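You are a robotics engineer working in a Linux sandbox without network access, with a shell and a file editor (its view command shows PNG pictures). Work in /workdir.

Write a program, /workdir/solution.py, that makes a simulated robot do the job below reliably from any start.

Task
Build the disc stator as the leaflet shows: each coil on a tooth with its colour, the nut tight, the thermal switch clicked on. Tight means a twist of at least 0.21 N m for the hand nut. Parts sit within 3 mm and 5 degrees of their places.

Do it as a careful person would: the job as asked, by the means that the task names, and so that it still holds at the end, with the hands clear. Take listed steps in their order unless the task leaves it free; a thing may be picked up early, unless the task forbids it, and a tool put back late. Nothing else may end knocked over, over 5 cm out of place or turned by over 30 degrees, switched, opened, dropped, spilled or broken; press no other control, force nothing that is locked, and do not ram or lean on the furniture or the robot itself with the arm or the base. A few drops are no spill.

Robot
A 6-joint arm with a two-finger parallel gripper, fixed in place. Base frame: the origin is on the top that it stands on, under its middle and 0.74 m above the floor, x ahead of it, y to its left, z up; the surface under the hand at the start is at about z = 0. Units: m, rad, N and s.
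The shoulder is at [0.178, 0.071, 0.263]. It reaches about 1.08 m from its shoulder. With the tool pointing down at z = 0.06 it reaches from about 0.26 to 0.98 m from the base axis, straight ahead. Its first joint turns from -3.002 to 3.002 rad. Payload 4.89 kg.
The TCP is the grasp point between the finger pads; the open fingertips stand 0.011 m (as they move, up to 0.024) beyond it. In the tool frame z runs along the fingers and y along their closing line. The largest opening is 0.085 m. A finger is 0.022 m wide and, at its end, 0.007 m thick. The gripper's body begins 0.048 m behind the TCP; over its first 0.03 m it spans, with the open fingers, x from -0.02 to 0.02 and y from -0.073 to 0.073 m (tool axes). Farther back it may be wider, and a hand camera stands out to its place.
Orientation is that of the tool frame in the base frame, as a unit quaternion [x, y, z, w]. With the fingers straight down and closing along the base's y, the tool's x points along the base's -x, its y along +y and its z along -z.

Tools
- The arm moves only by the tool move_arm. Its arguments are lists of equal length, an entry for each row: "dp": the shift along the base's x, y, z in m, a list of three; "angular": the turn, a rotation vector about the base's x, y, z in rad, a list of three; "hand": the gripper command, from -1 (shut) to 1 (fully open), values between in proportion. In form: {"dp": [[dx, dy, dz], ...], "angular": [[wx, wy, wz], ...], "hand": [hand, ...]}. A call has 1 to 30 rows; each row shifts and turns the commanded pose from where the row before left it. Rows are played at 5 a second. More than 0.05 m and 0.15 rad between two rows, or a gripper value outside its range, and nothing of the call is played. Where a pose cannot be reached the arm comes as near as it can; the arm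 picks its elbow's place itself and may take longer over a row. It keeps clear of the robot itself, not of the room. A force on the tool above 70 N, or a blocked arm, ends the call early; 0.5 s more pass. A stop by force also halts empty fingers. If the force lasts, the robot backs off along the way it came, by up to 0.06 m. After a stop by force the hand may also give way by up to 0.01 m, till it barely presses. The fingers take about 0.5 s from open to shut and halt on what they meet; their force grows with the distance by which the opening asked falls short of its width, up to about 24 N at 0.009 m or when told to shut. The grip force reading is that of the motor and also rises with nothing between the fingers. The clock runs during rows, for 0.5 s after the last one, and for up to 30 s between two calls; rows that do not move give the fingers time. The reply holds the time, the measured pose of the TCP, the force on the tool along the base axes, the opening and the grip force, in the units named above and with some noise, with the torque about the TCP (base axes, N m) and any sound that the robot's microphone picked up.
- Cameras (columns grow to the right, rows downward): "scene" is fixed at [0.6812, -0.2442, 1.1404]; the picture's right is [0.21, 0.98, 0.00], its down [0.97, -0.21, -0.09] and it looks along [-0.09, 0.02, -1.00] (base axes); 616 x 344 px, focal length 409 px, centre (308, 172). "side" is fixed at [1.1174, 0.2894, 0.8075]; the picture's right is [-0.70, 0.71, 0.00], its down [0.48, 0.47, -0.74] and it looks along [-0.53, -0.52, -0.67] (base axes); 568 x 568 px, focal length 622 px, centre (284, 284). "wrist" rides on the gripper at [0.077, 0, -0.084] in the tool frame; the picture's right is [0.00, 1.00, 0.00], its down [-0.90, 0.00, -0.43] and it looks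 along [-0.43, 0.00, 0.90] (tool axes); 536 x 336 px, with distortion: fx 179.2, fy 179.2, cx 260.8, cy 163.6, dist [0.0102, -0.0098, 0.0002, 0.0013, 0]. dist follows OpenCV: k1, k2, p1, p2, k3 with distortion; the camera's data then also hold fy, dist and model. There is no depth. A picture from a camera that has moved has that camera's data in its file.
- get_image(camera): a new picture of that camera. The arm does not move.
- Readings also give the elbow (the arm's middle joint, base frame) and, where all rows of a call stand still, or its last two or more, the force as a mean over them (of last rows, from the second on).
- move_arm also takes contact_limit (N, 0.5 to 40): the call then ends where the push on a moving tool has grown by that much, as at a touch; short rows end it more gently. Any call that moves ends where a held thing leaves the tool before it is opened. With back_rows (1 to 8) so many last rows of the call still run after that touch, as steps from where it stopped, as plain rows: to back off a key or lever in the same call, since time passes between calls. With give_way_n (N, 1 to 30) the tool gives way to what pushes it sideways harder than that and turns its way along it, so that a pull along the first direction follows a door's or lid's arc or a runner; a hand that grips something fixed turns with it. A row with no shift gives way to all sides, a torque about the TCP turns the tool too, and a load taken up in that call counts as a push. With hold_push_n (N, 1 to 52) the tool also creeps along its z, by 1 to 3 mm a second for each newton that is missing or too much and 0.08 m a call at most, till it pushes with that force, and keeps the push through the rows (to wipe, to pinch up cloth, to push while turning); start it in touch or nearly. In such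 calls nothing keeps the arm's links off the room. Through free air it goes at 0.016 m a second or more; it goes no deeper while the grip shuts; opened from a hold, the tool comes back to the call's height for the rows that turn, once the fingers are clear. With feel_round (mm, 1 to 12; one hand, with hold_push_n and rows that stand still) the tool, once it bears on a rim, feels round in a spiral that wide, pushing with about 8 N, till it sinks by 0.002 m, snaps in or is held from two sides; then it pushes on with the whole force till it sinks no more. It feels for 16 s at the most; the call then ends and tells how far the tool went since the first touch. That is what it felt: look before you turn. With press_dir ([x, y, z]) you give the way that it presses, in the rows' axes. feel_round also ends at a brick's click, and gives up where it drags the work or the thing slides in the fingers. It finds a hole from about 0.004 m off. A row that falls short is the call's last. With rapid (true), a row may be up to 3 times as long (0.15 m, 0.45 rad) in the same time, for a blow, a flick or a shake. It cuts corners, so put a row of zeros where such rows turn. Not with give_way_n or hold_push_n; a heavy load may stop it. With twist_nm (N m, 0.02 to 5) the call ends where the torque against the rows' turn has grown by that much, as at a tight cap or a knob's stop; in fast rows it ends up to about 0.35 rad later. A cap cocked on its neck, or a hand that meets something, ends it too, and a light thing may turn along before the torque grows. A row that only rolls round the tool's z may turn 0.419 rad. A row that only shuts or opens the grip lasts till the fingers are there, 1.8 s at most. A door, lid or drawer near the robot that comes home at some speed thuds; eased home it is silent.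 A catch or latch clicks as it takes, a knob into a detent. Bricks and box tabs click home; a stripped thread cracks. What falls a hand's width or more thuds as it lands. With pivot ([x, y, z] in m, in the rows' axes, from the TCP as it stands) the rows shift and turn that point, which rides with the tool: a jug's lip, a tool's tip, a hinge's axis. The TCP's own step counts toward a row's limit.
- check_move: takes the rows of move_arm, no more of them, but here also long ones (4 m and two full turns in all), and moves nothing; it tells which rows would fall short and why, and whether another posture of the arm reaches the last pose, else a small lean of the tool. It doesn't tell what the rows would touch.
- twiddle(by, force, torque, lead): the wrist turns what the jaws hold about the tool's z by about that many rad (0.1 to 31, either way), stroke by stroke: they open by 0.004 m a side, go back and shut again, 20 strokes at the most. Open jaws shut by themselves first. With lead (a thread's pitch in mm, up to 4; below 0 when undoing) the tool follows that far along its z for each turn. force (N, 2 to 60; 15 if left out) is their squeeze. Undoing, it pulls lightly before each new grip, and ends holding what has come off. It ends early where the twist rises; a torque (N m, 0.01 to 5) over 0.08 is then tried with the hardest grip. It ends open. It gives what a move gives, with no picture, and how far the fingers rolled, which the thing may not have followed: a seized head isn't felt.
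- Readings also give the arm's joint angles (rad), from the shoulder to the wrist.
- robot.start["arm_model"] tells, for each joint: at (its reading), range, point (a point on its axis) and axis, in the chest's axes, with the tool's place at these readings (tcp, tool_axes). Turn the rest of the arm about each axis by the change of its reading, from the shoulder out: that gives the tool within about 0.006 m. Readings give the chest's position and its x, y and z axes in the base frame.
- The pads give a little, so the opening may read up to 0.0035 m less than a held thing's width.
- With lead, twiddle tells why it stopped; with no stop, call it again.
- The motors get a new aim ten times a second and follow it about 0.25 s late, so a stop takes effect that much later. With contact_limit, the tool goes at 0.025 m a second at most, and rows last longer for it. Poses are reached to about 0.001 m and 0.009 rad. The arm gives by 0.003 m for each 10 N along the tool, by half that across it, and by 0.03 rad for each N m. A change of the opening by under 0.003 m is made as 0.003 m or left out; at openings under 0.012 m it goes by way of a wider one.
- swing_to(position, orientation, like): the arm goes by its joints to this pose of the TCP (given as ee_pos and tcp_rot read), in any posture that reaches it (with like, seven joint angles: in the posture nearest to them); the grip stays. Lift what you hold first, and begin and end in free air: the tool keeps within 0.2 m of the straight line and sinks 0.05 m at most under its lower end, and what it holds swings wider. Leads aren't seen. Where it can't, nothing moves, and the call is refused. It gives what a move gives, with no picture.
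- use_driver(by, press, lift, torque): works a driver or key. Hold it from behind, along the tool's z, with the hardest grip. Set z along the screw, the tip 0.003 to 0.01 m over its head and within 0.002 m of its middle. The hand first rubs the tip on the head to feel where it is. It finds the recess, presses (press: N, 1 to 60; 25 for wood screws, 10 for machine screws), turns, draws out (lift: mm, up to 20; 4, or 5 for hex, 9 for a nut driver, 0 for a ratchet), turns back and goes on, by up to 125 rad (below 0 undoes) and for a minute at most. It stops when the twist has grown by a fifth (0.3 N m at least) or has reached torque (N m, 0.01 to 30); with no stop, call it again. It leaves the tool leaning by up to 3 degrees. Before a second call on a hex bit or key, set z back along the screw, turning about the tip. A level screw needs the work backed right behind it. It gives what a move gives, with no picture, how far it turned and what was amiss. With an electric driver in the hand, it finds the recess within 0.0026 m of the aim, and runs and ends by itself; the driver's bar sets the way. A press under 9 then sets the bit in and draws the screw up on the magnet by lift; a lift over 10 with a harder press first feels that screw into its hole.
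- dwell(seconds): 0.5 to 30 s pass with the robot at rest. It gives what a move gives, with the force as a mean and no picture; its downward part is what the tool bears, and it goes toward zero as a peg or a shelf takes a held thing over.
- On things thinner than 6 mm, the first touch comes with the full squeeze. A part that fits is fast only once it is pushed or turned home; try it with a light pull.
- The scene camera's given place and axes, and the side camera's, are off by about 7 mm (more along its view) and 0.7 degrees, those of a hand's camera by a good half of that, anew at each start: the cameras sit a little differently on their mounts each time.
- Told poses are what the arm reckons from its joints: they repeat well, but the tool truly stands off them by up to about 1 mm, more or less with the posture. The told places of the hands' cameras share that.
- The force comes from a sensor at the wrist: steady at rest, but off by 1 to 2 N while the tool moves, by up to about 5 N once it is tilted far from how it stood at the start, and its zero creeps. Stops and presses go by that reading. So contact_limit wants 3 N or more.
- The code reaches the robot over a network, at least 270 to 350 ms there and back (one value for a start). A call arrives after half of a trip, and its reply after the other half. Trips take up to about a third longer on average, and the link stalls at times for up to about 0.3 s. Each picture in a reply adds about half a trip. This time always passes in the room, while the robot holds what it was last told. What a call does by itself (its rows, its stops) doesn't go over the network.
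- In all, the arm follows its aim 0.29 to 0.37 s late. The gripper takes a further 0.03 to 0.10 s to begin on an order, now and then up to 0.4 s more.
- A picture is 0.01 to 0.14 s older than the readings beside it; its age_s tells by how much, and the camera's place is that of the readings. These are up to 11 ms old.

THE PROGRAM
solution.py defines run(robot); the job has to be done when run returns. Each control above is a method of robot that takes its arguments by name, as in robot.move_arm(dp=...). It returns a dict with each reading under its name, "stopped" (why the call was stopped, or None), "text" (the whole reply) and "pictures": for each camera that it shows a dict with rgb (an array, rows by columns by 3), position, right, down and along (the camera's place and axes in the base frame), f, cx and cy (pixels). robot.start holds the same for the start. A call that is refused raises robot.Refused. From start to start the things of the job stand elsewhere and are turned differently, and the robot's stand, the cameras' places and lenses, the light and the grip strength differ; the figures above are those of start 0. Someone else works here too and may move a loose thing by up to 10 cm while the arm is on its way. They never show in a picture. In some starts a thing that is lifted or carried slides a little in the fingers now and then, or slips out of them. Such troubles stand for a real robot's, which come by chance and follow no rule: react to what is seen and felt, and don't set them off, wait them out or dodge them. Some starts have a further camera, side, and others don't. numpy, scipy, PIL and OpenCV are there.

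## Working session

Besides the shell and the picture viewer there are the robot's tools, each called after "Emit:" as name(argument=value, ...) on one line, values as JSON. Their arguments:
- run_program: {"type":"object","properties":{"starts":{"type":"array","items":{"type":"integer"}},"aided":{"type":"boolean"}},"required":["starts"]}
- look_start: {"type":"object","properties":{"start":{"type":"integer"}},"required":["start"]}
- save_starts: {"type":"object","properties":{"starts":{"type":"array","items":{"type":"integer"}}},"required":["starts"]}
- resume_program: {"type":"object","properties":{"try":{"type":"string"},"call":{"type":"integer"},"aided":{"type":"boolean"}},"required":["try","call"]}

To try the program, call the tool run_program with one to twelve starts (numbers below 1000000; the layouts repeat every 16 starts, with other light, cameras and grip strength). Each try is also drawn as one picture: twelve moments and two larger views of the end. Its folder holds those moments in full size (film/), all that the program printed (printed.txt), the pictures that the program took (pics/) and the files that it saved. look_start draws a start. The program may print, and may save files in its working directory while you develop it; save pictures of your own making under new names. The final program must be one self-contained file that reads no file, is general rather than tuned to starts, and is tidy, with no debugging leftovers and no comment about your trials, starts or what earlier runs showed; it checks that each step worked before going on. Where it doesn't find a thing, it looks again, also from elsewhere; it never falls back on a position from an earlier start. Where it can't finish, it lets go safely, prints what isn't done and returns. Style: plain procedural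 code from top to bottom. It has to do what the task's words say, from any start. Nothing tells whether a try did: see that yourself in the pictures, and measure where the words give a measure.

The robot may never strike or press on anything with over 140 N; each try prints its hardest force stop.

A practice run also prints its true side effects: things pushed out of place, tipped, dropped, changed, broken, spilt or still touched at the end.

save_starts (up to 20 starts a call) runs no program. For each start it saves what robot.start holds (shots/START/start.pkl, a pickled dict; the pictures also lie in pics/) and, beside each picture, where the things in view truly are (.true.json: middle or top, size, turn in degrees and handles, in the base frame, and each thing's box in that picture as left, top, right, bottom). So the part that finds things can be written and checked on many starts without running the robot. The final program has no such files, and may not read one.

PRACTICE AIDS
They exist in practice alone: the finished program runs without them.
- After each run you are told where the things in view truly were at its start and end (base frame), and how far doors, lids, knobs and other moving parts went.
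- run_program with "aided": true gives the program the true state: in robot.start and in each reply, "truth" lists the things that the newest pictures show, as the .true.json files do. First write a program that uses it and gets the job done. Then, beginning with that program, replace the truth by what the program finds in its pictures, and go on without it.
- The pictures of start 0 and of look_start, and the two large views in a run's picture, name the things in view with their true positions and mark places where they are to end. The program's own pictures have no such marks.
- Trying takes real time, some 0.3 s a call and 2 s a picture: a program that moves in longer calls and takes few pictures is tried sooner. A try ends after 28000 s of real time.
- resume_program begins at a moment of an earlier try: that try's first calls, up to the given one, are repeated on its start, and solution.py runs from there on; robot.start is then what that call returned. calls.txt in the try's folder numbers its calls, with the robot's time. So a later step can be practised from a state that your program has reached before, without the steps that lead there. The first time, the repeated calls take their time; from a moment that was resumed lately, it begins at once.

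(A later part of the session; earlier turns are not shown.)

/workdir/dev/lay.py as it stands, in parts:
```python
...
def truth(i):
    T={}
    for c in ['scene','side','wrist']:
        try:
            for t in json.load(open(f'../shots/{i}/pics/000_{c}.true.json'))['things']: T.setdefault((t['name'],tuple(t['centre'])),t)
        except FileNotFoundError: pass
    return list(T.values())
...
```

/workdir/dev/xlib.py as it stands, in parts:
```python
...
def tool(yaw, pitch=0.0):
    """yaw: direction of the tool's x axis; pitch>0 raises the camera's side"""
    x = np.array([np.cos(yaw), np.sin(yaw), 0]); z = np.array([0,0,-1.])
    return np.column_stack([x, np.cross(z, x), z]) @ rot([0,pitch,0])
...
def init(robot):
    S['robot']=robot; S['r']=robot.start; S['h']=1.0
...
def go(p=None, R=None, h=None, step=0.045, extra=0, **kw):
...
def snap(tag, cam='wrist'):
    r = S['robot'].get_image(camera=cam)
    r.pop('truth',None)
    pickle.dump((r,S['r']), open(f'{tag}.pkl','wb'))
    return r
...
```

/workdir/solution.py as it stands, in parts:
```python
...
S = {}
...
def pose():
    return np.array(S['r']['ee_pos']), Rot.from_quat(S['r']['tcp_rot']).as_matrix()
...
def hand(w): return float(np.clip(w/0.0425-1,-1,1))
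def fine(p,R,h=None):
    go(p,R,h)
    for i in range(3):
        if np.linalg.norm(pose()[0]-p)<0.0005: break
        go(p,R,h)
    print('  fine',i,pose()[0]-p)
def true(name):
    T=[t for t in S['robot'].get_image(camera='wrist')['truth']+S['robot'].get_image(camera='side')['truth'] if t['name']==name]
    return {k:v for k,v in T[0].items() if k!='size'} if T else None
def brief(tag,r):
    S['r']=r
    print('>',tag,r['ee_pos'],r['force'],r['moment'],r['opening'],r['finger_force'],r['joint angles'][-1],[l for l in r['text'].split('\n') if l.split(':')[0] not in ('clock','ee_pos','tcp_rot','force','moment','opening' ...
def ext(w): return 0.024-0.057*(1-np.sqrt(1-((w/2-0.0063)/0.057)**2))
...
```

```bash
cd /workdir; ls; ls runs; grep -vE '^(ee_pos|tcp_rot|force|moment|opening|finger_force|elbow|chest|joints allow|STOP|stopped in|clock|joint angles)' runs/007_start0/printed.txt | cut -c1-400 | head -150
```

```text
dev
pics
runs
shots
solution.py
start0
tmp
002_start1
003_start0
004_start0
005_start0
007_start0
> d [0.4689, -0.2362, 0.1398] [0.1, 0.7, -0.2] [-0.1, 0.03, -0.01] 0.0416 0.0 -0.496 ['mean force: [0.04, 0.73, -0.22]']
rep 0 [0.4704, -0.1406, 0.1302] [-0.593, 0.805, 0.0, -0.002]
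rep 0 [0.4704, -0.1406, 0.1302] [-0.593, 0.805, 0.0, -0.002]
rep 0.0002 [0.4709, -0.1398, 0.1297] [-0.593, 0.805, 0.0, -0.003]
rep 0.0002 [0.4709, -0.1398, 0.1298] [-0.593, 0.805, 0.0, -0.003]
rep 0.0002 [0.4709, -0.1399, 0.1297] [-0.593, 0.805, 0.0, -0.003]
rep 0.0002 [0.4712, -0.1398, 0.1302] [-0.593, 0.805, 0.0, -0.003]
rep -0.0002 [0.4713, -0.1399, 0.1299] [-0.593, 0.805, 0.0, -0.003]
rep -0.0002 [0.4712, -0.1399, 0.1297] [-0.593, 0.805, 0.0, -0.003]
rep -0.0002 [0.4701, -0.1397, 0.1298] [-0.593, 0.805, 0.0, -0.003]
rep -0.0002 [0.4703, -0.1398, 0.1298] [-0.593, 0.805, 0.0, -0.003]
would fall short: row 2, 3, 4 (row 2: joint 6 at its end (1 is at the shoulder); short by 0.128 m and 0.0 rad; no clear posture reaches the last pose from here; it does with the tool turned by [0.157, 0.506, 0.0] rad about the base axes)
  fine 0 [-0.0001 -0.0001 -0.0003]
> grip [0.3046, -0.1265, 0.0285] [0.1, -0.5, -1.3] [0.06, 0.05, -0.01] 0.0318 23.9 -0.325 ['mean force: [-0.5, -0.58, -1.09]']
> set [0.3334, -0.0676, 0.0283] [-0.1, -0.4, -0.6] [0.12, 0.06, -0.03] 0.0318 23.7 -0.143 ["stopped in row 7: the force on the tool changed by as much as was asked; the commanded pose now lies on the row's line, as far along as the tool got"]
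{'name': 'hand nut', 'centre': [0.326, -0.063, 0.008], 'yaw': -142.0, 'tilt': 0, 'foot_top_z': [0.0, 0.016]}
out of reach, approached as far as the arm can: row 1 (row 1: the arm would meet the robot's body; short by 0.008 m and 0.0 rad)
out of reach, approached as far as the arm can: row 1 (row 1: the arm would meet the robot's body; short by 0.016 m and 0.0 rad)
out of reach, approached as far as the arm can: row 1 (row 1: the arm would meet the robot's body; short by 0.016 m and 0.0 rad)
out of reach, approached as far as the arm can: row 1 (row 1: the arm would meet the robot's body; short by 0.016 m and 0.0 rad)
  fine 2 [0.     0.0002 0.0481]
> grip [0.326, -0.0628, 0.074] [-0.2, 0.6, 0.7] [-0.07, -0.02, 0.0] 0.0 19.4 -0.433 ['mean force: [-0.26, 0.53, 0.78]']
  fine 2 [-0.0005  0.     -0.0002]
> down [0.4704, -0.2347, 0.1003] [0.3, 0.4, 1.2] [-0.04, 0.06, 0.01] 0.0 19.8 -0.492 ["stopped in row 6: the force on the tool changed by as much as was asked; the commanded pose now lies on the row's line, as far along as the tool got"]
{'name': 'hand nut', 'centre': [0.326, -0.063, 0.008], 'yaw': -142.0, 'tilt': 0, 'foot_top_z': [0.0, 0.016]}
> turn [0.4709, -0.2348, 0.1002] [-0.2, 0.7, 4.0] [0.03, -0.03, 0.02] 0.0 19.9 1.908 []
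{'name': 'hand nut', 'centre': [0.326, -0.063, 0.008], 'yaw': -142.0, 'tilt': 0, 'foot_top_z': [0.0, 0.016]}
> tw [0.4709, -0.2348, 0.1003] [-0.4, -0.1, 0.2] [0.03, -0.03, 0.0] 0.0 19.6 1.902 ['mean force: [-0.07, -0.12, 0.82]', 'fingers rolled: 0.0', 'strokes: 0', 'stopped: the jaws are shut, and hold nothing']
{'name': 'hand nut', 'centre': [0.326, -0.063, 0.008], 'yaw': -142.0, 'tilt': 0, 'foot_top_z': [0.0, 0.016]}
> tw [0.4709, -0.2348, 0.1003] [-0.3, -0.1, 0.2] [0.01, -0.03, -0.01] 0.0 19.1 1.902 ['mean force: [-0.14, -0.07, 0.15]', 'fingers rolled: 0.0', 'strokes: 0', 'stopped: the jaws are shut, and hold nothing']
{'name': 'hand nut', 'centre': [0.326, -0.063, 0.008], 'yaw': -142.0, 'tilt': 0, 'foot_top_z': [0.0, 0.016]}
> tw [0.4709, -0.2348, 0.1003] [-0.1, -0.4, 0.2] [0.07, -0.01, 0.0] 0.0 19.1 1.902 ['mean force: [-0.09, -0.11, 0.17]', 'fingers rolled: 0.0', 'strokes: 0', 'stopped: the jaws are shut, and hold nothing']
{'name': 'hand nut', 'centre': [0.326, -0.063, 0.008], 'yaw': -142.0, 'tilt': 0, 'foot_top_z': [0.0, 0.016]}
> tw [0.4709, -0.2348, 0.1003] [0.0, 0.0, 0.1] [0.02, -0.01, -0.01] 0.0 19.5 1.902 ['mean force: [-0.07, -0.09, 0.15]', 'fingers rolled: 0.0', 'strokes: 0', 'stopped: the jaws are shut, and hold nothing']
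{'name': 'hand nut', 'centre': [0.326, -0.063, 0.008], 'yaw': -142.0, 'tilt': 0, 'foot_top_z': [0.0, 0.016]}
{'name': 'thermal switch', 'centre': [0.756, -0.273, 0.008], 'yaw': -2.0, 'tilt': 90, 'foot_top_z': [0.0, 0.015]}
  fine 2 [ 0.0002  0.0006 -0.0006]
> grip [0.7557, -0.2877, 0.0253] [0.2, 0.1, -1.7] [0.2, 0.05, 0.02] 0.0213 24.4 0.632 ['mean force: [0.1, 0.02, -1.65]']
> set [0.6131, -0.1152, 0.028] [0.6, 0.0, 4.2] [0.08, 0.38, -0.01] 0.0213 23.8 -0.145 ["stopped in row 6: the force on the tool changed by as much as was asked; the commanded pose now lies on the row's line, as far along as the tool got"]
[ 0.6126 -0.1143  0.0282]
{'name': 'thermal switch', 'centre': [0.629, -0.12, 0.013], 'yaw': 73.0, 'tilt': 0, 'foot_top_z': [0.0, 0.026]}
  fine 2 [-0.0001  0.0006  0.0007]
> grip [0.6289, -0.1193, 0.0331] [-0.1, 0.3, 2.2] [-0.05, 0.01, -0.03] 0.0206 23.0 -0.133 ['mean force: [-0.05, 0.27, 1.57]']
  fine 2 [-0.0004  0.0006 -0.0001]
{'name': 'thermal switch', 'centre': [0.469, -0.133, 0.047], 'yaw': -180.0, 'tilt': 0, 'foot_top_z': [0.034, 0.06]}
> down [0.4701, -0.1349, 0.0646] [0.6, -0.5, 0.4] [0.0, 0.06, -0.01] 0.0206 23.3 -2.204 ["stopped in row 4: the force on the tool changed by as much as was asked; the commanded pose now lies on the row's line, as far along as the tool got"]
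{'name': 'thermal switch', 'centre': [0.469, -0.134, 0.044], 'yaw': -180.0, 'tilt': 0, 'foot_top_z': [0.031, 0.058]}
> feel [0.4705, -0.1367, 0.0553] [0.2, 0.9, 1.9] [-0.29, -0.08, -0.03] 0.0206 24.1 -2.211 ['mean force: [-0.02, -0.53, 7.71]', 'the tool went since the first touch: [0.0, -0.0009, -0.0011]', 'heard: snap', 'stopped in row 10: it sank and bears again, or is held from two sides; the commanded pose is now the measured one']
{'name': 'thermal switch', 'centre': [0.47, -0.135, 0.035], 'yaw': 180.0, 'tilt': 1, 'foot_top_z': [0.022, 0.048]}
> d [0.4706, -0.1367, 0.0553] [-0.1, 1.1, 0.4] [-0.17, -0.07, -0.1] 0.0213 23.9 -2.211 ['mean force: [-0.26, 1.32, 0.25]']
> pull [0.4706, -0.1367, 0.0553] [-0.1, 0.8, 0.4] [-0.16, -0.04, -0.09] 0.0206 23.9 -2.211 ["stopped in row 2: the force on the tool changed by as much as was asked; the commanded pose now lies on the row's line, as far along as the tool got"]
{'name': 'thermal switch', 'centre': [0.47, -0.135, 0.035], 'yaw': 180.0, 'tilt': 0, 'foot_top_z': [0.022, 0.048]}
```

```bash
cd /workdir; cat solution.py; echo ------; cat dev/v.py; echo -----; cat dev/ba.py; echo ----; cat dev/lay.py
```

```text
import pickle
import numpy as np
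from scipy.spatial.transform import Rotation as Rot
S = {}
UP=np.array([0,0,1.])
def rot(v): return Rot.from_rotvec(v).as_matrix()
def tool(yaw, pitch=0.0):
    """yaw: direction of the tool's x axis; pitch>0 raises the camera's side"""
    x = np.array([np.cos(yaw), np.sin(yaw), 0]); z = np.array([0,0,-1.])
    return np.column_stack([x, np.cross(z, x), z]) @ rot([0,pitch,0])
def ik(p,R):
    z=R[:,2]; wc=p-0.242*z-[0.06,0,0.263]; r=np.hypot(wc[0],wc[1])
    if r<0.14: return None
    q1=np.arctan2(wc[1],wc[0])-np.arcsin(0.134/r)
    e=np.array([np.cos(q1),np.sin(q1),0]); n=np.array([-e[1],e[0],0])
    d=np.cross(z,n); d/=np.linalg.norm(d)
    w=wc-0.1*d; u,v=w@e,w[2]
    c=(u*u+v*v-0.425**2-0.392**2)/(2*0.425*0.392)
    if abs(c)>1: return None
    q3=np.arccos(c); q2=np.arctan2(u,v)-np.arctan2(0.392*np.sin(q3),0.425+0.392*c)
    q4=q2+q3-np.arctan2(-d[2],d@e)
    return np.array([q1,q2,q3,q4,np.arccos(z@n),np.arctan2(np.cross(-d,R[:,0])@z,-d@R[:,0])])
def fk(q):
    R=rot([0,0,q[0]]); p=np.array([0.06,0,0.263])
    p=p+R@[0.425*np.sin(q[1])+0.392*np.sin(q[1]+q[2]),0.134,0.425*np.cos(q[1])+0.392*np.cos(q[1]+q[2])]
    R=R@rot([0,q[1]+q[2]-q[3],0]); p=p+0.1*R[:,0]
    R=R@rot([np.pi/2-q[4],0,0])@np.diag([-1.,1,-1])@rot([0,0,q[5]])
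    return p+0.242*R[:,2],R
def init(robot):
    S['robot']=robot; S['r']=robot.start; S['h']=1.0
def pose():
    return np.array(S['r']['ee_pos']), Rot.from_quat(S['r']['tcp_rot']).as_matrix()
def go(p=None, R=None, h=None, step=0.045, extra=0, **kw):
    p0,R0=pose()
    p = p0 if p is None else np.array(p,float); R = R0 if R is None else R; h = S['h'] if h is None else h
    q0,q1=ik(p0,R0),ik(p,R)
    assert q1 is not None and abs(q1[5])<3.03, q1
    n=int(max(1,np.ceil(np.linalg.norm(p-p0)/step),np.ceil(np.abs(q1-q0).max()/0.13)))
    while True:
        Rs=[fk(q0+(q1-q0)*k/n)[1] for k in range(n+1)]
        ws=[Rot.from_matrix(b@a.T).as_rotvec() for a,b in zip(Rs,Rs[1:])]
        if max(np.linalg.norm(w) for w in ws)<0.148: break
        n+=1
    rows=[((p-p0)/n,w) for w in ws]+[(np.zeros(3),np.zeros(3))]*extra
    while rows:
        c,rows=rows[:30],rows[30:]
        r = S['robot'].move_arm(dp=[a.tolist() for a,b in c], angular=[b.tolist() for a,b in c], hand=[h]*len(c), **kw)
        if r['stopped'] or 'out of reach' in r['text']:
            print('STOP', r['text']); break
    S['h'],S['r']=h,r
    return r
def snap(tag, cam='wrist'):
    r = S['robot'].get_image(camera=cam)
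    r.pop('truth',None)
    pickle.dump((r,S['r']), open(f'{tag}.pkl','wb'))
    return r
def aim(target, yaw, pitch, dist, ang):
    """pose that has target at dist from the camera, ang above the picture's middle"""
    R=tool(yaw,pitch); a=-0.4455+ang
    return np.array(target)-R@(np.array([0.0768,0,-0.0845])+dist*np.array([np.sin(a),0,np.cos(a)])),R
def hand(w): return float(np.clip(w/0.0425-1,-1,1))
def fine(p,R,h=None):
    go(p,R,h)
    for i in range(3):
        if np.linalg.norm(pose()[0]-p)<0.0005: break
        go(p,R,h)
    print('  fine',i,pose()[0]-p)
def true(name):
    T=[t for t in S['robot'].get_image(camera='wrist')['truth']+S['robot'].get_image(camera='side')['truth'] if t['name']==name]
    return {k:v for k,v in T[0].items() if k!='size'} if T else None
def brief(tag,r):
    S['r']=r
    print('>',tag,r['ee_pos'],r['force'],r['moment'],r['opening'],r['finger_force'],r['joint angles'][-1],[l for l in r['text'].split('\n') if l.split(':')[0] not in ('clock','ee_pos','tcp_rot','force','moment','opening','finger_force','joint angles','elbow','chest position','chest axes',"joints allow a turn about the tool's z of")])
def ext(w): return 0.024-0.057*(1-np.sqrt(1-((w/2-0.0063)/0.057)**2))
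def run(robot):
    init(robot)
    np.set_printoptions(precision=4,suppress=True)
    B=np.array([0.4704,-0.2349,0]); Z=[0,0,0]
    brief('d',robot.dwell(seconds=0.5))
    go([0.47,-0.14,0.13],tool(1.5*np.pi-0.3),1)
    for d in [0,0,0.0002,0.0002,0.0002,0.0002,-0.0002,-0.0002,-0.0002,-0.0002]:
        r=robot.move_arm(dp=[[0,0,0.005],Z,[d,d,-0.005]],angular=[Z]*3,hand=[1]*3); print('rep',d,r['ee_pos'],r['tcp_rot'])
    S['r']=r
    print(robot.check_move(dp=[[0,-0.2,0.2],[-0.47,0.05,0],[0,0.06,0],[0,0,-0.22]],angular=[Z]*4,hand=[1]*4)['text'])
    # nut, leaning
    c=np.array([0.297,-0.123,0]); R=tool(np.radians(150),0.35); w=0.032
    tip=c+[0,0,0.003+0.011*np.sin(0.35)]; p=tip-ext(w)*R[:,2]
    go(p-0.08*R[:,2],R,hand(0.05)); go(p-0.045*R[:,2],R); snap('nutpre'); fine(p,R); brief('grip',go(h=-1)); snap('nutgrip')
    go(p+[0,0,0.01],R); sh=np.array([0.03,0.06,0]); go(p+sh+[0,0,0.01],R); brief('set',go(p+sh-[0,0,0.003],R,step=0.002,contact_limit=4)); go(h=hand(0.05)); go(p+sh-0.06*R[:,2],R)
    t=true('hand nut'); print(t); c=np.array(t['centre']); R=tool(np.pi*0.9)
    go([c[0],c[1],0.08],R); fine(np.array([c[0],c[1],0.026]),R); brief('grip',go(h=-1)); snap('nutgrip2')
    go([c[0],c[1],0.12],R); go(B+[0,0,0.12],R); fine(B+[0,0,0.107],R); snap('nuthov')
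    brief('down',go(B+[0,0,0.085],R,step=0.002,contact_limit=5)); snap('nutin'); print(true('hand nut'))
    brief('turn',robot.move_arm(dp=[Z]*8,angular=[[0,0,-0.3]]*8,hand=[-1]*8,hold_push_n=4)); print(true('hand nut'))
    for k in range(4):
        r=robot.twiddle(by=12.57,force=15,torque=0.3,lead=1.25); brief('tw',r); print(true('hand nut'))
        if r['stopped'] and 'twist' in r['stopped']: break
    go(h=hand(0.045)); go(B+[0,0,0.14],tool(np.pi*0.9)); snap('nutafter')
    # switch
    t=true('thermal switch'); print(t); c=np.array(t['centre']); c[2]=0; a=np.radians(t['yaw']+90); A=np.array([np.cos(a),np.sin(a),0])
    R=tool(a,np.radians(50)); tip=c+0.003*A+[0,0,0.0105]; p=tip-0.0238*R[:,2]
    go(c+[0,0,0.14],tool(a)); go(p-0.08*R[:,2],R,hand(0.04)); go(p-0.045*R[:,2],R); snap('swpre'); fine(p,R); brief('grip',go(h=-1)); snap('swgrip')
    go(p+[0,0,0.08],R)
    spot=np.array([0.63,-0.12,0.013]); R2=tool(np.pi*0.9,np.radians(-40)); off=R.T@(c+[0,0,0.0075]-p); p2=spot-R2@off
    go(p2+[0,0,0.08],R2); go(p2+[0,0,0.008],R2); snap('swhov'); brief('set',go(p2-[0,0,0.003],R2,step=0.002,contact_limit=4)); print(p2); go(h=hand(0.04)); go(p2-0.06*R2[:,2],R2)
    t=true('thermal switch'); print(t); c=np.array(t['centre']); R=tool(np.pi*0.9)
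    go([c[0],c[1],0.08],R); snap('swup'); fine(np.array([c[0],c[1],0.032]),R); brief('grip',go(h=-1)); snap('swgrip2')
    R=tool(1.5*np.pi); H=B+[0,0.1,0]
    go([c[0],c[1],0.09],tool(np.pi*0.9)); go(H+[0,0,0.09],R); fine(H+[0,0,0.067],R); snap('swhov2'); print(true('thermal switch'))
    brief('down',go(H+[0,0,0.05],R,step=0.002,contact_limit=5)); snap('swin'); print(true('thermal switch'))
    brief('feel',robot.move_arm(dp=[Z]*10,angular=[Z]*10,hand=[-1]*10,hold_push_n=22,feel_round=2)); print(true('thermal switch'))
    brief('d',robot.dwell(seconds=0.5))
    brief('pull',go(pose()[0]+[0,0,0.008],R,step=0.001,contact_limit=3))
    go(h=hand(0.035)); go(H+[0,0,0.11],R); snap('swafter'); print(true('thermal switch'))
------
import pickle, cv2, numpy as np, sys
def load(run, tag):
    r,m = pickle.load(open(f'/workdir/runs/{run}/{tag}.pkl','rb'))
    p = list(r['pictures'].values())[0]
    return p, m
def up(im, k, box=None, gain=1.0):
    im = im[:,:,::-1]
    if box: im = im[box[1]:box[3], box[0]:box[2]]
    im = cv2.resize(im,None,fx=k,fy=k,interpolation=cv2.INTER_CUBIC)
    return np.clip(im.astype(float)*gain,0,255).astype(np.uint8)
def proj(p, X):
    X=np.atleast_2d(X)-p['position']; x=X@p['right']; y=X@p['down']; z=X@p['along']; x=x/z; y=y/z
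    k1,k2,p1,p2,k3=p.get('dist',np.zeros(5)); r=x*x+y*y; g=1+r*(k1+r*(k2+r*k3))
    return np.column_stack([p['cx']+p['f']*(x*g+2*p1*x*y+p2*(r+2*x*x)), p['cy']+p.get('fy',p['f'])*(y*g+p1*(r+2*y*y)+2*p2*x*y)])
def crop(p,X,h,k,gain=1.0):
    u,v=proj(p,X)[0]; im=cv2.getRectSubPix(p['rgb'],(2*h,2*h),(float(round(u))+.5,float(round(v))+.5)); return up(im,k,None,gain)
-----
from v import *
from scipy.spatial.transform import Rotation as Rot
from scipy.optimize import least_squares
np.set_printoptions(precision=4,suppress=True,linewidth=150)
def corr(p,c):
    C=np.column_stack([p['right'],p['down'],p['along']]); C=Rot.from_matrix(C).as_matrix()
    q=dict(p); q['position']=p['position']+C@c[:3]; C=C@Rot.from_rotvec(c[3:6]).as_matrix()
    q['right'],q['down'],q['along']=C.T
    if len(c)>6: q['f']=p['f']*(1+c[6]); q['fy']=p['fy']*(1+c[6])
    if len(c)>7: q['dist']=p['dist']+[c[7],c[8],0,0,0]; q['cx']=p['cx']+c[9]*1000; q['cy']=p['cy']+c[10]*1000
    return q
def ortho(p,c,half,res,yaw=0):
    n=int(round(half/res)); g=np.arange(-n,n+1)*res; X,Y=np.meshgrid(g,-g)
    P=np.column_stack([c[0]+X.ravel()*np.cos(yaw)-Y.ravel()*np.sin(yaw),c[1]+X.ravel()*np.sin(yaw)+Y.ravel()*np.cos(yaw),np.full(X.size,c[2])])
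    uv=proj(p,P).astype(np.float32).reshape(*X.shape,2)
    return cv2.remap(p['rgb'],uv[...,0],uv[...,1],cv2.INTER_CUBIC)
def back(p,uv,z):
    K=np.array([[p['f'],0,p['cx']],[0,p.get('fy',p['f']),p['cy']],[0,0,1]])
    n=cv2.undistortPoints(np.array(uv,float).reshape(-1,1,2),K,p.get('dist',np.zeros(5))).reshape(-1,2)
    d=n[:,:1]*p['right']+n[:,1:]*p['down']+p['along']
    return p['position']+d*((z-p['position'][2])/d[:,2:])
def dot(p,X):
    u=proj(p,X)[0]
    if not(12<u[0]<524 and 12<u[1]<190): return None
    X=np.array(X)
    for it in range(2):
        o=ortho(p,X,0.010,0.0002).astype(float); s=o.max(2)-o.min(2); 
        g=np.arange(-50,51)*0.0002; A,Bq=np.meshgrid(g,-g); rr=np.hypot(A,Bq)
        hi=np.percentile(s,90); lo=np.percentile(s,25)
        if hi-lo<30: return None
        w=np.clip((s-lo)/(hi-lo)*2-0.5,0,1)*(rr<0.0098)
        X=X+[(w*A).sum()/w.sum(),(w*Bq).sum()/w.sum(),0]
    return proj(p,X)[0], np.sqrt(w.sum()/np.pi)*0.0002
if __name__=='__main__':
    R='004_start0'; tags=[a+str(i) for a in 'bc' for i in range(7)]
    P=[load(R,t)[0] for t in tags]
    x=np.array([0.475,-0.235,0.035,0.065,-np.pi/2]+[0]*11)
    def D(x): a=x[4]+np.arange(9)*2*np.pi/9; return np.column_stack([x[0]+x[3]*np.cos(a),x[1]+x[3]*np.sin(a),np.full(9,x[2])])
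    for it in range(4):
        obs=[]
        for i,p in enumerate(P):
            for k,X in enumerate(D(x)):
                o=dot(corr(p,x[5:]),X)
                if o is not None and 0.004<o[1]<0.007: obs.append((i,k,o[0],o[1]))
        def res(y):
            y=np.r_[y,np.zeros(16-len(y))]; U=[proj(corr(p,y[5:]),D(y)) for p in P]
            return np.concatenate([U[i][k]-u for i,k,u,_ in obs])
        for n in ((16,12,11) if it==3 else (11,)):
            s=least_squares(res,x[:n],loss='soft_l1',f_scale=0.5); print(len(obs),s.x,np.sqrt(np.mean(s.fun**2)),np.median([o[3] for o in obs]))
        x=np.r_[s.x,np.zeros(5)]
    r=s.fun.reshape(-1,2); I=np.array([o[0] for o in obs])
    for i in range(len(P)): print(tags[i],(I==i).sum(),r[I==i].mean(0),r[I==i].std(0))
    np.save('x0.npy',x)
def grid(o,half,res,step=0.005,gain=1.5):
    o=np.clip(o[:,:,::-1]*float(gain),0,255).astype(np.uint8).copy(); n=o.shape[0]//2
    for g in np.arange(-int(half/step),int(half/step)+1):
        for h in np.arange(-int(half/step),int(half/step)+1):
            u,v=int(round(n+g*step/res)),int(round(n+h*step/res))
            cv2.circle(o,(u,v),1 if (g or h) else 3,(0,255,0) if (g%2 or h%2) else (255,0,255),-1)
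    return o
def cam(t,R='004_start0'): return corr(load(R,t)[0],np.load('x0.npy')[5:])
----
from ba import *
import json
def truth(i):
    T={}
    for c in ['scene','side','wrist']:
        try:
            for t in json.load(open(f'../shots/{i}/pics/000_{c}.true.json'))['things']: T.setdefault((t['name'],tuple(t['centre'])),t)
        except FileNotFoundError: pass
    return list(T.values())
def start(i): return pickle.load(open(f'../shots/{i}/start.pkl','rb'))
```

```bash
cd /workdir; tail -5 runs/007_start0/calls.txt; grep -n "" runs/007_start0/calls.txt | sed -n '195,260p' | cut -c1-150 | head -70; cd dev; python3 -c "
from lay import *
for t in truth(0): print(t)
"
```

```text
305 404.2 s move_arm
306 405.5 s move_arm
307 405.9 s get_image
308 406.4 s get_image
309 406.9 s get_image
195:195 255.6 s move_arm
196:196 256.9 s dwell
197:197 260.0 s move_arm
198:198 261.6 s move_arm
199:199 263.1 s move_arm
200:200 264.6 s move_arm
201:201 266.1 s move_arm
202:202 267.6 s move_arm
203:203 269.1 s move_arm
204:204 270.7 s move_arm
205:205 272.2 s move_arm
206:206 273.7 s move_arm
207:207 275.2 s move_arm
208:208 275.6 s check_move
209:209 279.1 s move_arm
210:210 280.4 s move_arm
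211:211 280.8 s get_image
212:212 282.3 s move_arm
213:213 283.8 s move_arm
214:214 284.1 s get_image
215:215 285.4 s move_arm
216:216 286.8 s move_arm
217:217 289.1 s move_arm
218:218 290.4 s move_arm
219:219 291.7 s move_arm
220:220 292.1 s get_image
221:221 292.6 s get_image
222:222 294.5 s move_arm
223:223 295.6 s move_arm
224:224 296.7 s move_arm
225:225 297.8 s move_arm
226:226 298.9 s move_arm
227:227 300.4 s move_arm
228:228 300.8 s get_image
229:229 302.5 s move_arm
230:230 304.6 s move_arm
231:231 305.7 s move_arm
232:232 306.8 s move_arm
233:233 307.9 s move_arm
234:234 309.0 s move_arm
235:235 309.4 s get_image
236:236 311.5 s move_arm
237:237 311.9 s get_image
238:238 312.4 s get_image
239:239 312.9 s get_image
240:240 315.6 s move_arm
241:241 315.9 s get_image
242:242 316.4 s get_image
243:243 319.0 s twiddle
244:244 319.4 s get_image
245:245 319.9 s get_image
246:246 322.5 s twiddle
247:247 322.8 s get_image
248:248 323.3 s get_image
249:249 325.9 s twiddle
250:250 326.3 s get_image
251:251 326.8 s get_image
252:252 329.4 s twiddle
253:253 329.7 s get_image
254:254 330.3 s get_image
255:255 331.9 s move_arm
256:256 336.7 s move_arm
257:257 337.0 s get_image
258:258 337.5 s get_image
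259:259 338.0 s get_image
260:260 341.5 s move_arm
{'name': 'red coil', 'centre': [0.402, -0.39, 0.012], 'size': [0.044, 0.051, 0.024], 'yaw': 166.0, 'tilt': 0, 'foot_top_z': [0.0, 0.024], 'box': [233, 113, 253, 130]}
{'name': 'yellow coil', 'centre': [0.771, -0.341, 0.012], 'size': [0.044, 0.051, 0.024], 'yaw': -168.0, 'tilt': 0, 'foot_top_z': [0.0, 0.024], 'box': [275, 238, 294, 257]}
{'name': 'blue coil', 'centre': [0.888, -0.392, 0.012], 'size': [0.044, 0.051, 0.024], 'yaw': -116.0, 'tilt': 0, 'foot_top_z': [0.0, 0.024], 'box': [267, 283, 286, 304]}
{'name': 'red coil', 'centre': [0.628, -0.085, 0.012], 'size': [0.044, 0.051, 0.024], 'yaw': 12.0, 'tilt': 0, 'foot_top_z': [0.0, 0.024], 'box': [359, 169, 378, 188]}
{'name': 'yellow coil', 'centre': [0.753, -0.058, 0.012], 'size': [0.044, 0.051, 0.024], 'yaw': 89.0, 'tilt': 0, 'foot_top_z': [0.0, 0.024], 'box': [377, 210, 396, 228]}
{'name': 'blue coil', 'centre': [0.252, -0.207, 0.012], 'size': [0.044, 0.051, 0.024], 'yaw': -111.0, 'tilt': 0, 'foot_top_z': [0.0, 0.024], 'box': [287, 49, 304, 67]}
{'name': 'red coil', 'centre': [0.849, -0.226, 0.012], 'size': [0.044, 0.051, 0.024], 'yaw': -36.0, 'tilt': 0, 'foot_top_z': [0.0, 0.024], 'box': [323, 258, 342, 279]}
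{'name': 'yellow coil', 'centre': [0.515, -0.026, 0.012], 'size': [0.044, 0.051, 0.024], 'yaw': 21.0, 'tilt': 0, 'foot_top_z': [0.0, 0.024], 'box': [370, 124, 390, 144]}
{'name': 'blue coil', 'centre': [0.296, -0.385, 0.012], 'size': [0.044, 0.051, 0.024], 'yaw': -3.0, 'tilt': 0, 'foot_top_z': [0.0, 0.024], 'box': [228, 77, 247, 95]}
{'name': 'centre bush', 'centre': [0.667, -0.296, 0.012], 'size': [0.034, 0.034, 0.024], 'yaw': 52.0, 'tilt': 0, 'foot_top_z': [0.0, 0.024], 'box': [289, 201, 301, 213]}
{'name': 'connection board', 'centre': [0.165, -0.376, 0.009], 'size': [0.09, 0.09, 0.018], 'yaw': 15.0, 'tilt': 0, 'foot_top_z': [0.0, 0.018], 'box': [217, 33, 229, 52]}
{'name': 'hand nut', 'centre': [0.297, -0.123, 0.008], 'size': [0.032, 0.032, 0.016], 'yaw': -142.0, 'tilt': 0, 'foot_top_z': [0.0, 0.016], 'box': [322, 61, 333, 73]}
{'name': 'thermal switch', 'centre': [0.756, -0.273, 0.008], 'size': [0.021, 0.015, 0.026], 'yaw': -2.0, 'tilt': 90, 'foot_top_z': [0.0, 0.015], 'box': [304, 233, 315, 242]}
{'name': 'leaflet', 'centre': [0.484, -0.557, 0.133], 'size': [0.42, 0.193, 0.265], 'yaw': -179.0, 'tilt': 0, 'foot_top_z': [0.0, 0.265], 'box': [112, 64, 240, 250]}
```

View /workdir/start0/pics/000_side.png

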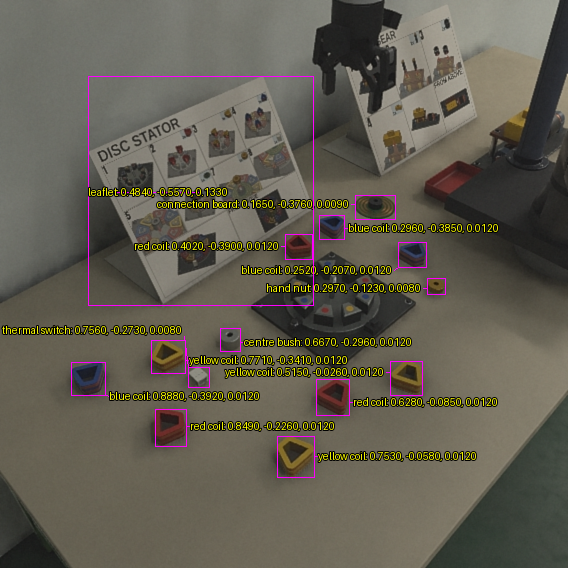

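```bash
cd /workdir; cat dev/xlib.py > solution.py; cat >> solution.py <<'EOF'
def run(robot):
    init(robot)
    np.set_printoptions(precision=4,suppress=True)
    B=np.array([0.4704,-0.2349,0]); Z=[0,0,0]
    brief('d',robot.dwell(seconds=0.5))
    go([0.47,-0.14,0.13],tool(np.pi),1)
    c=np.array([0.297,-0.123,0]); R=tool(np.radians(150),0.35); w=0.032
    tip=c+[0,0,0.003+0.011*np.sin(0.35)]; p=tip-ext(w)*R[:,2]
    go(p-0.08*R[:,2],R,hand(0.05)); fine(p,R); brief('grip',go(h=-1))
    go(p+[0,0,0.01],R); sh=np.array([0.09,0.08,0]); go(p+[0.03,0.08,0.01],R);go(p+sh+[0,0,0.01],R); brief('set',go(p+sh-[0,0,0.003],R,step=0.002,contact_limit=4)); go(h=hand(0.05)); go(p+sh-0.06*R[:,2],R)
    t=true('hand nut'); print(t); c=np.array(t['centre']); R=tool(np.pi*0.9)
    go([c[0],c[1],0.08],R); fine(np.array([c[0],c[1],0.026]),R); brief('grip',go(h=-1)); snap('nutgrip2')
    go([c[0],c[1],0.12],R); go(B+[0,0,0.12],R); fine(B+[0,0,0.107],R); snap('nuthov')
    brief('down',go(B+[0,0,0.085],R,step=0.002,contact_limit=5)); snap('nutin'); print(true('hand nut'))
    brief('turn',robot.move_arm(dp=[Z]*8,angular=[[0,0,-0.3]]*8,hand=[-1]*8,hold_push_n=4)); print(true('hand nut'))
    for k in range(5):
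        r=robot.twiddle(by=12.57,force=15,torque=0.3,lead=1.25); brief('tw',r); print(true('hand nut')); snap('tw%d'%k)
        if r['stopped'] and 'twist' in r['stopped']: break
    go(h=hand(0.045)); go(B+[0,0,0.14],tool(np.pi*0.9)); snap('nutafter')
EOF
```

```text
(no output)
```

Emit:
resume_program(try="runs/005_start0", call=195, aided=true)

```text
start 0: the program crashed; ended at 256 s after 0 calls; force stops 0; side effects: none; picture: runs/008_start0/film.png
truly, at the start (base frame, m): red coil middle [0.402, -0.39, 0.012], turned 166.0 degrees; yellow coil middle [0.771, -0.341, 0.012], turned -168.0 degrees; blue coil middle [0.888, -0.392, 0.012], turned -116.0 degrees; red coil middle [0.628, -0.085, 0.012], turned 12.0 degrees; yellow coil middle [0.753, -0.058, 0.012], turned 89.0 degrees; blue coil middle [0.252, -0.207, 0.012], turned -111.0 degrees; red coil middle [0.849, -0.226, 0.012], turned -36.0 degrees; yellow coil middle [0.515, -0.026, 0.012], turned 21.0 degrees; blue coil middle [0.296, -0.385, 0.012], turned -3.0 degrees; centre bush middle [0.667, -0.296, 0.012], turned 52.0 degrees; connection board middle [0.165, -0.376, 0.009], turned 15.0 degrees; hand nut middle [0.297, -0.123, 0.008], turned -142.0 degrees; thermal switch middle [0.756, -0.273, 0.008], turned -2.0 degrees; leaflet middle [0.484, -0.557, 0.133], turned -179.0 degrees
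truly, at the end (base frame, m): red coil middle [0.402, -0.39, 0.012], turned 166.0 degrees; yellow coil middle [0.771, -0.341, 0.012], turned -168.0 degrees; blue coil middle [0.888, -0.392, 0.012], turned -116.0 degrees; red coil middle [0.523, -0.204, 0.034], turned 30.0 degrees; yellow coil middle [0.753, -0.058, 0.012], turned 89.0 degrees; blue coil middle [0.252, -0.207, 0.012], turned -111.0 degrees; red coil middle [0.849, -0.226, 0.012], turned -36.0 degrees; yellow coil middle [0.491, -0.177, 0.034], turned 70.0 degrees; blue coil middle [0.53, -0.246, 0.034], turned -10.0 degrees; connection board middle [0.47, -0.235, 0.055], turned 15.0 degrees; hand nut middle [0.297, -0.123, 0.008], turned -142.0 degrees; thermal switch middle [0.756, -0.273, 0.008], turned -2.0 degrees; leaflet middle [0.484, -0.557, 0.133], turned -179.0 degrees
Traceback (most recent call last):
  File "solution.py", line 65, in run
    brief('d',robot.dwell(seconds=0.5))
    ^^^^^
NameError: name 'brief' is not defined
```

```bash
cd /workdir; cat >> solution.py <<'EOF'
def hand(w): return float(np.clip(w/0.0425-1,-1,1))
def fine(p,R,h=None):
    go(p,R,h)
    for i in range(3):
        if np.linalg.norm(pose()[0]-p)<0.0005: break
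        go(p,R,h)
    print('  fine',i,pose()[0]-p)
def true(name):
    T=[t for t in S['robot'].get_image(camera='wrist')['truth']+S['robot'].get_image(camera='side')['truth'] if t['name']==name]
    return {k:v for k,v in T[0].items() if k!='size'} if T else None
def brief(tag,r):
    S['r']=r
    print('>',tag,r['ee_pos'],r['force'],r['moment'],r['opening'],r['finger_force'],r['joint angles'][-1],[l for l in r['text'].split('\n') if l.split(':')[0] not in ('ee_pos','tcp_rot','force','moment','opening','finger_force','joint angles','elbow','chest position','chest axes',"joints allow a turn about the tool's z of")])
def ext(w): return 0.024-0.057*(1-np.sqrt(1-((w/2-0.0063)/0.057)**2))
EOF
```

```text
(no output)
```

Emit:
resume_program(try="runs/005_start0", call=195, aided=true)

```text
start 0: the program ran to its end; ended at 469 s after 54 calls; force stops 1, the hardest at 70 N; side effects: none; picture: runs/009_start0/film.png
truly, at the start (base frame, m): red coil middle [0.402, -0.39, 0.012], turned 166.0 degrees; yellow coil middle [0.771, -0.341, 0.012], turned -168.0 degrees; blue coil middle [0.888, -0.392, 0.012], turned -116.0 degrees; red coil middle [0.628, -0.085, 0.012], turned 12.0 degrees; yellow coil middle [0.753, -0.058, 0.012], turned 89.0 degrees; blue coil middle [0.252, -0.207, 0.012], turned -111.0 degrees; red coil middle [0.849, -0.226, 0.012], turned -36.0 degrees; yellow coil middle [0.515, -0.026, 0.012], turned 21.0 degrees; blue coil middle [0.296, -0.385, 0.012], turned -3.0 degrees; centre bush middle [0.667, -0.296, 0.012], turned 52.0 degrees; connection board middle [0.165, -0.376, 0.009], turned 15.0 degrees; hand nut middle [0.297, -0.123, 0.008], turned -142.0 degrees; thermal switch middle [0.756, -0.273,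 0.008], turned -2.0 degrees; leaflet middle [0.484, -0.557, 0.133], turned -179.0 degrees
truly, at the end (base frame, m): red coil middle [0.402, -0.39, 0.012], turned 166.0 degrees; yellow coil middle [0.771, -0.341, 0.012], turned -168.0 degrees; blue coil middle [0.888, -0.392, 0.012], turned -116.0 degrees; red coil middle [0.523, -0.204, 0.034], turned 30.0 degrees; yellow coil middle [0.753, -0.058, 0.012], turned 89.0 degrees; blue coil middle [0.252, -0.207, 0.012], turned -111.0 degrees; red coil middle [0.849, -0.226, 0.012], turned -36.0 degrees; yellow coil middle [0.491, -0.177, 0.034], turned 70.0 degrees; blue coil middle [0.53, -0.246, 0.034], turned -10.0 degrees; connection board middle [0.47, -0.235, 0.055], turned 15.0 degrees; hand nut middle [0.47, -0.235, 0.072], turned -162.0 degrees; thermal switch middle [0.756, -0.273, 0.008], turned -2.0 degrees; leaflet middle [0.484, -0.557, 0.133], turned -179.0 degrees
ot: [0.156, 0.988, -0.003, -0.002]
force: [-0.5, -0.1, 0.3]
moment: [-0.01, -0.07, 0.0]
opening: 0.0311
finger_force: 23.1
joint angles: [-0.803, 0.321, 0.0, 2.225, 2.546, 1.58, -0.489]
elbow: [0.158, -0.091, 0.6661]
joints allow a turn about the tool's z of: [3.491, -2.443]
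chest position: [0.0001, -0.0001, 0.263]
chest axes: [[1.0, 0.0, 0.0], [0.0, 1.0, 0.0], [0.0, 0.0, 1.0]]
stopped in row 5: the force on the tool changed by as much as was asked; the commanded pose now lies on the row's line, as far along as the tool got
> down [0.4699, -0.2349, 0.0998] [-0.5, -0.1, 0.3] [-0.01, -0.07, 0.0] 0.0311 23.1 -0.489 ['clock: 294.4', "stopped in row 5: the force on the tool changed by as much as was asked; the commanded pose now lies on the row's line, as far along as the tool got"]
{'name': 'hand nut', 'centre': [0.47, -0.235, 0.081], 'yaw': -143.0, 'tilt': 0, 'foot_top_z': [0.073, 0.089]}
> turn [0.4709, -0.235, 0.0991] [3.1, -1.1, 2.4] [0.03, 0.06, 0.02] 0.0311 23.9 1.911 ['clock: 298.4']
{'name': 'hand nut', 'centre': [0.47, -0.235, 0.081], 'yaw': 80.0, 'tilt': 0, 'foot_top_z': [0.073, 0.089]}
> tw [0.4704, -0.235, 0.0955] [0.1, -0.2, 0.3] [0.03, 0.02, -0.01] 0.0476 0.1 1.915 ['clock: 350.1', 'mean force: [-0.06, -0.14, 0.06]', 'fingers rolled: 12.566', 'strokes: 5']
{'name': 'hand nut', 'centre': [0.47, -0.235, 0.078], 'yaw': 80.0, 'tilt': 0, 'foot_top_z': [0.07, 0.086]}
> tw [0.4702, -0.2352, 0.0923] [-0.2, 0.0, 0.2] [0.01, -0.02, -0.01] 0.0476 0.0 1.925 ['clock: 402.0', 'mean force: [-0.01, 0.02, 0.22]', 'fingers rolled: 12.566', 'strokes: 5']
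{'name': 'hand nut', 'centre': [0.47, -0.235, 0.075], 'yaw': 80.0, 'tilt': 0, 'foot_top_z': [0.067, 0.083]}
> tw [0.4707, -0.235, 0.0919] [1.0, 0.0, -2.1] [-0.01, 0.04, 0.0] 0.0311 14.0 -0.52 ['clock: 414.8', 'stops so far: 1, the hardest at 70 N', 'stopped: the force on the tool passed its limit at 70 N (the readings are from after the stop); the commanded pose is now the measured one', 'fingers rolled: 0.698', 'strokes: 1']
{'name': 'hand nut', 'centre': [0.47, -0.235, 0.075], 'yaw': 40.0, 'tilt': 0, 'foot_top_z': [0.067, 0.083]}
> tw [0.4703, -0.2351, 0.0886] [-0.1, 0.7, 0.2] [-0.1, -0.02, -0.01] 0.0476 0.1 -0.103 ['clock: 463.6', 'mean force: [-0.02, 0.62, 0.25]', 'stops so far: 1, the hardest at 70 N', 'fingers rolled: 9.46', 'strokes: 6', 'stopped: the twist at the wrist rose to the torque asked for']
{'name': 'hand nut', 'centre': [0.47, -0.235, 0.072], 'yaw': -162.0, 'tilt': 0, 'foot_top_z': [0.064, 0.08]}
```

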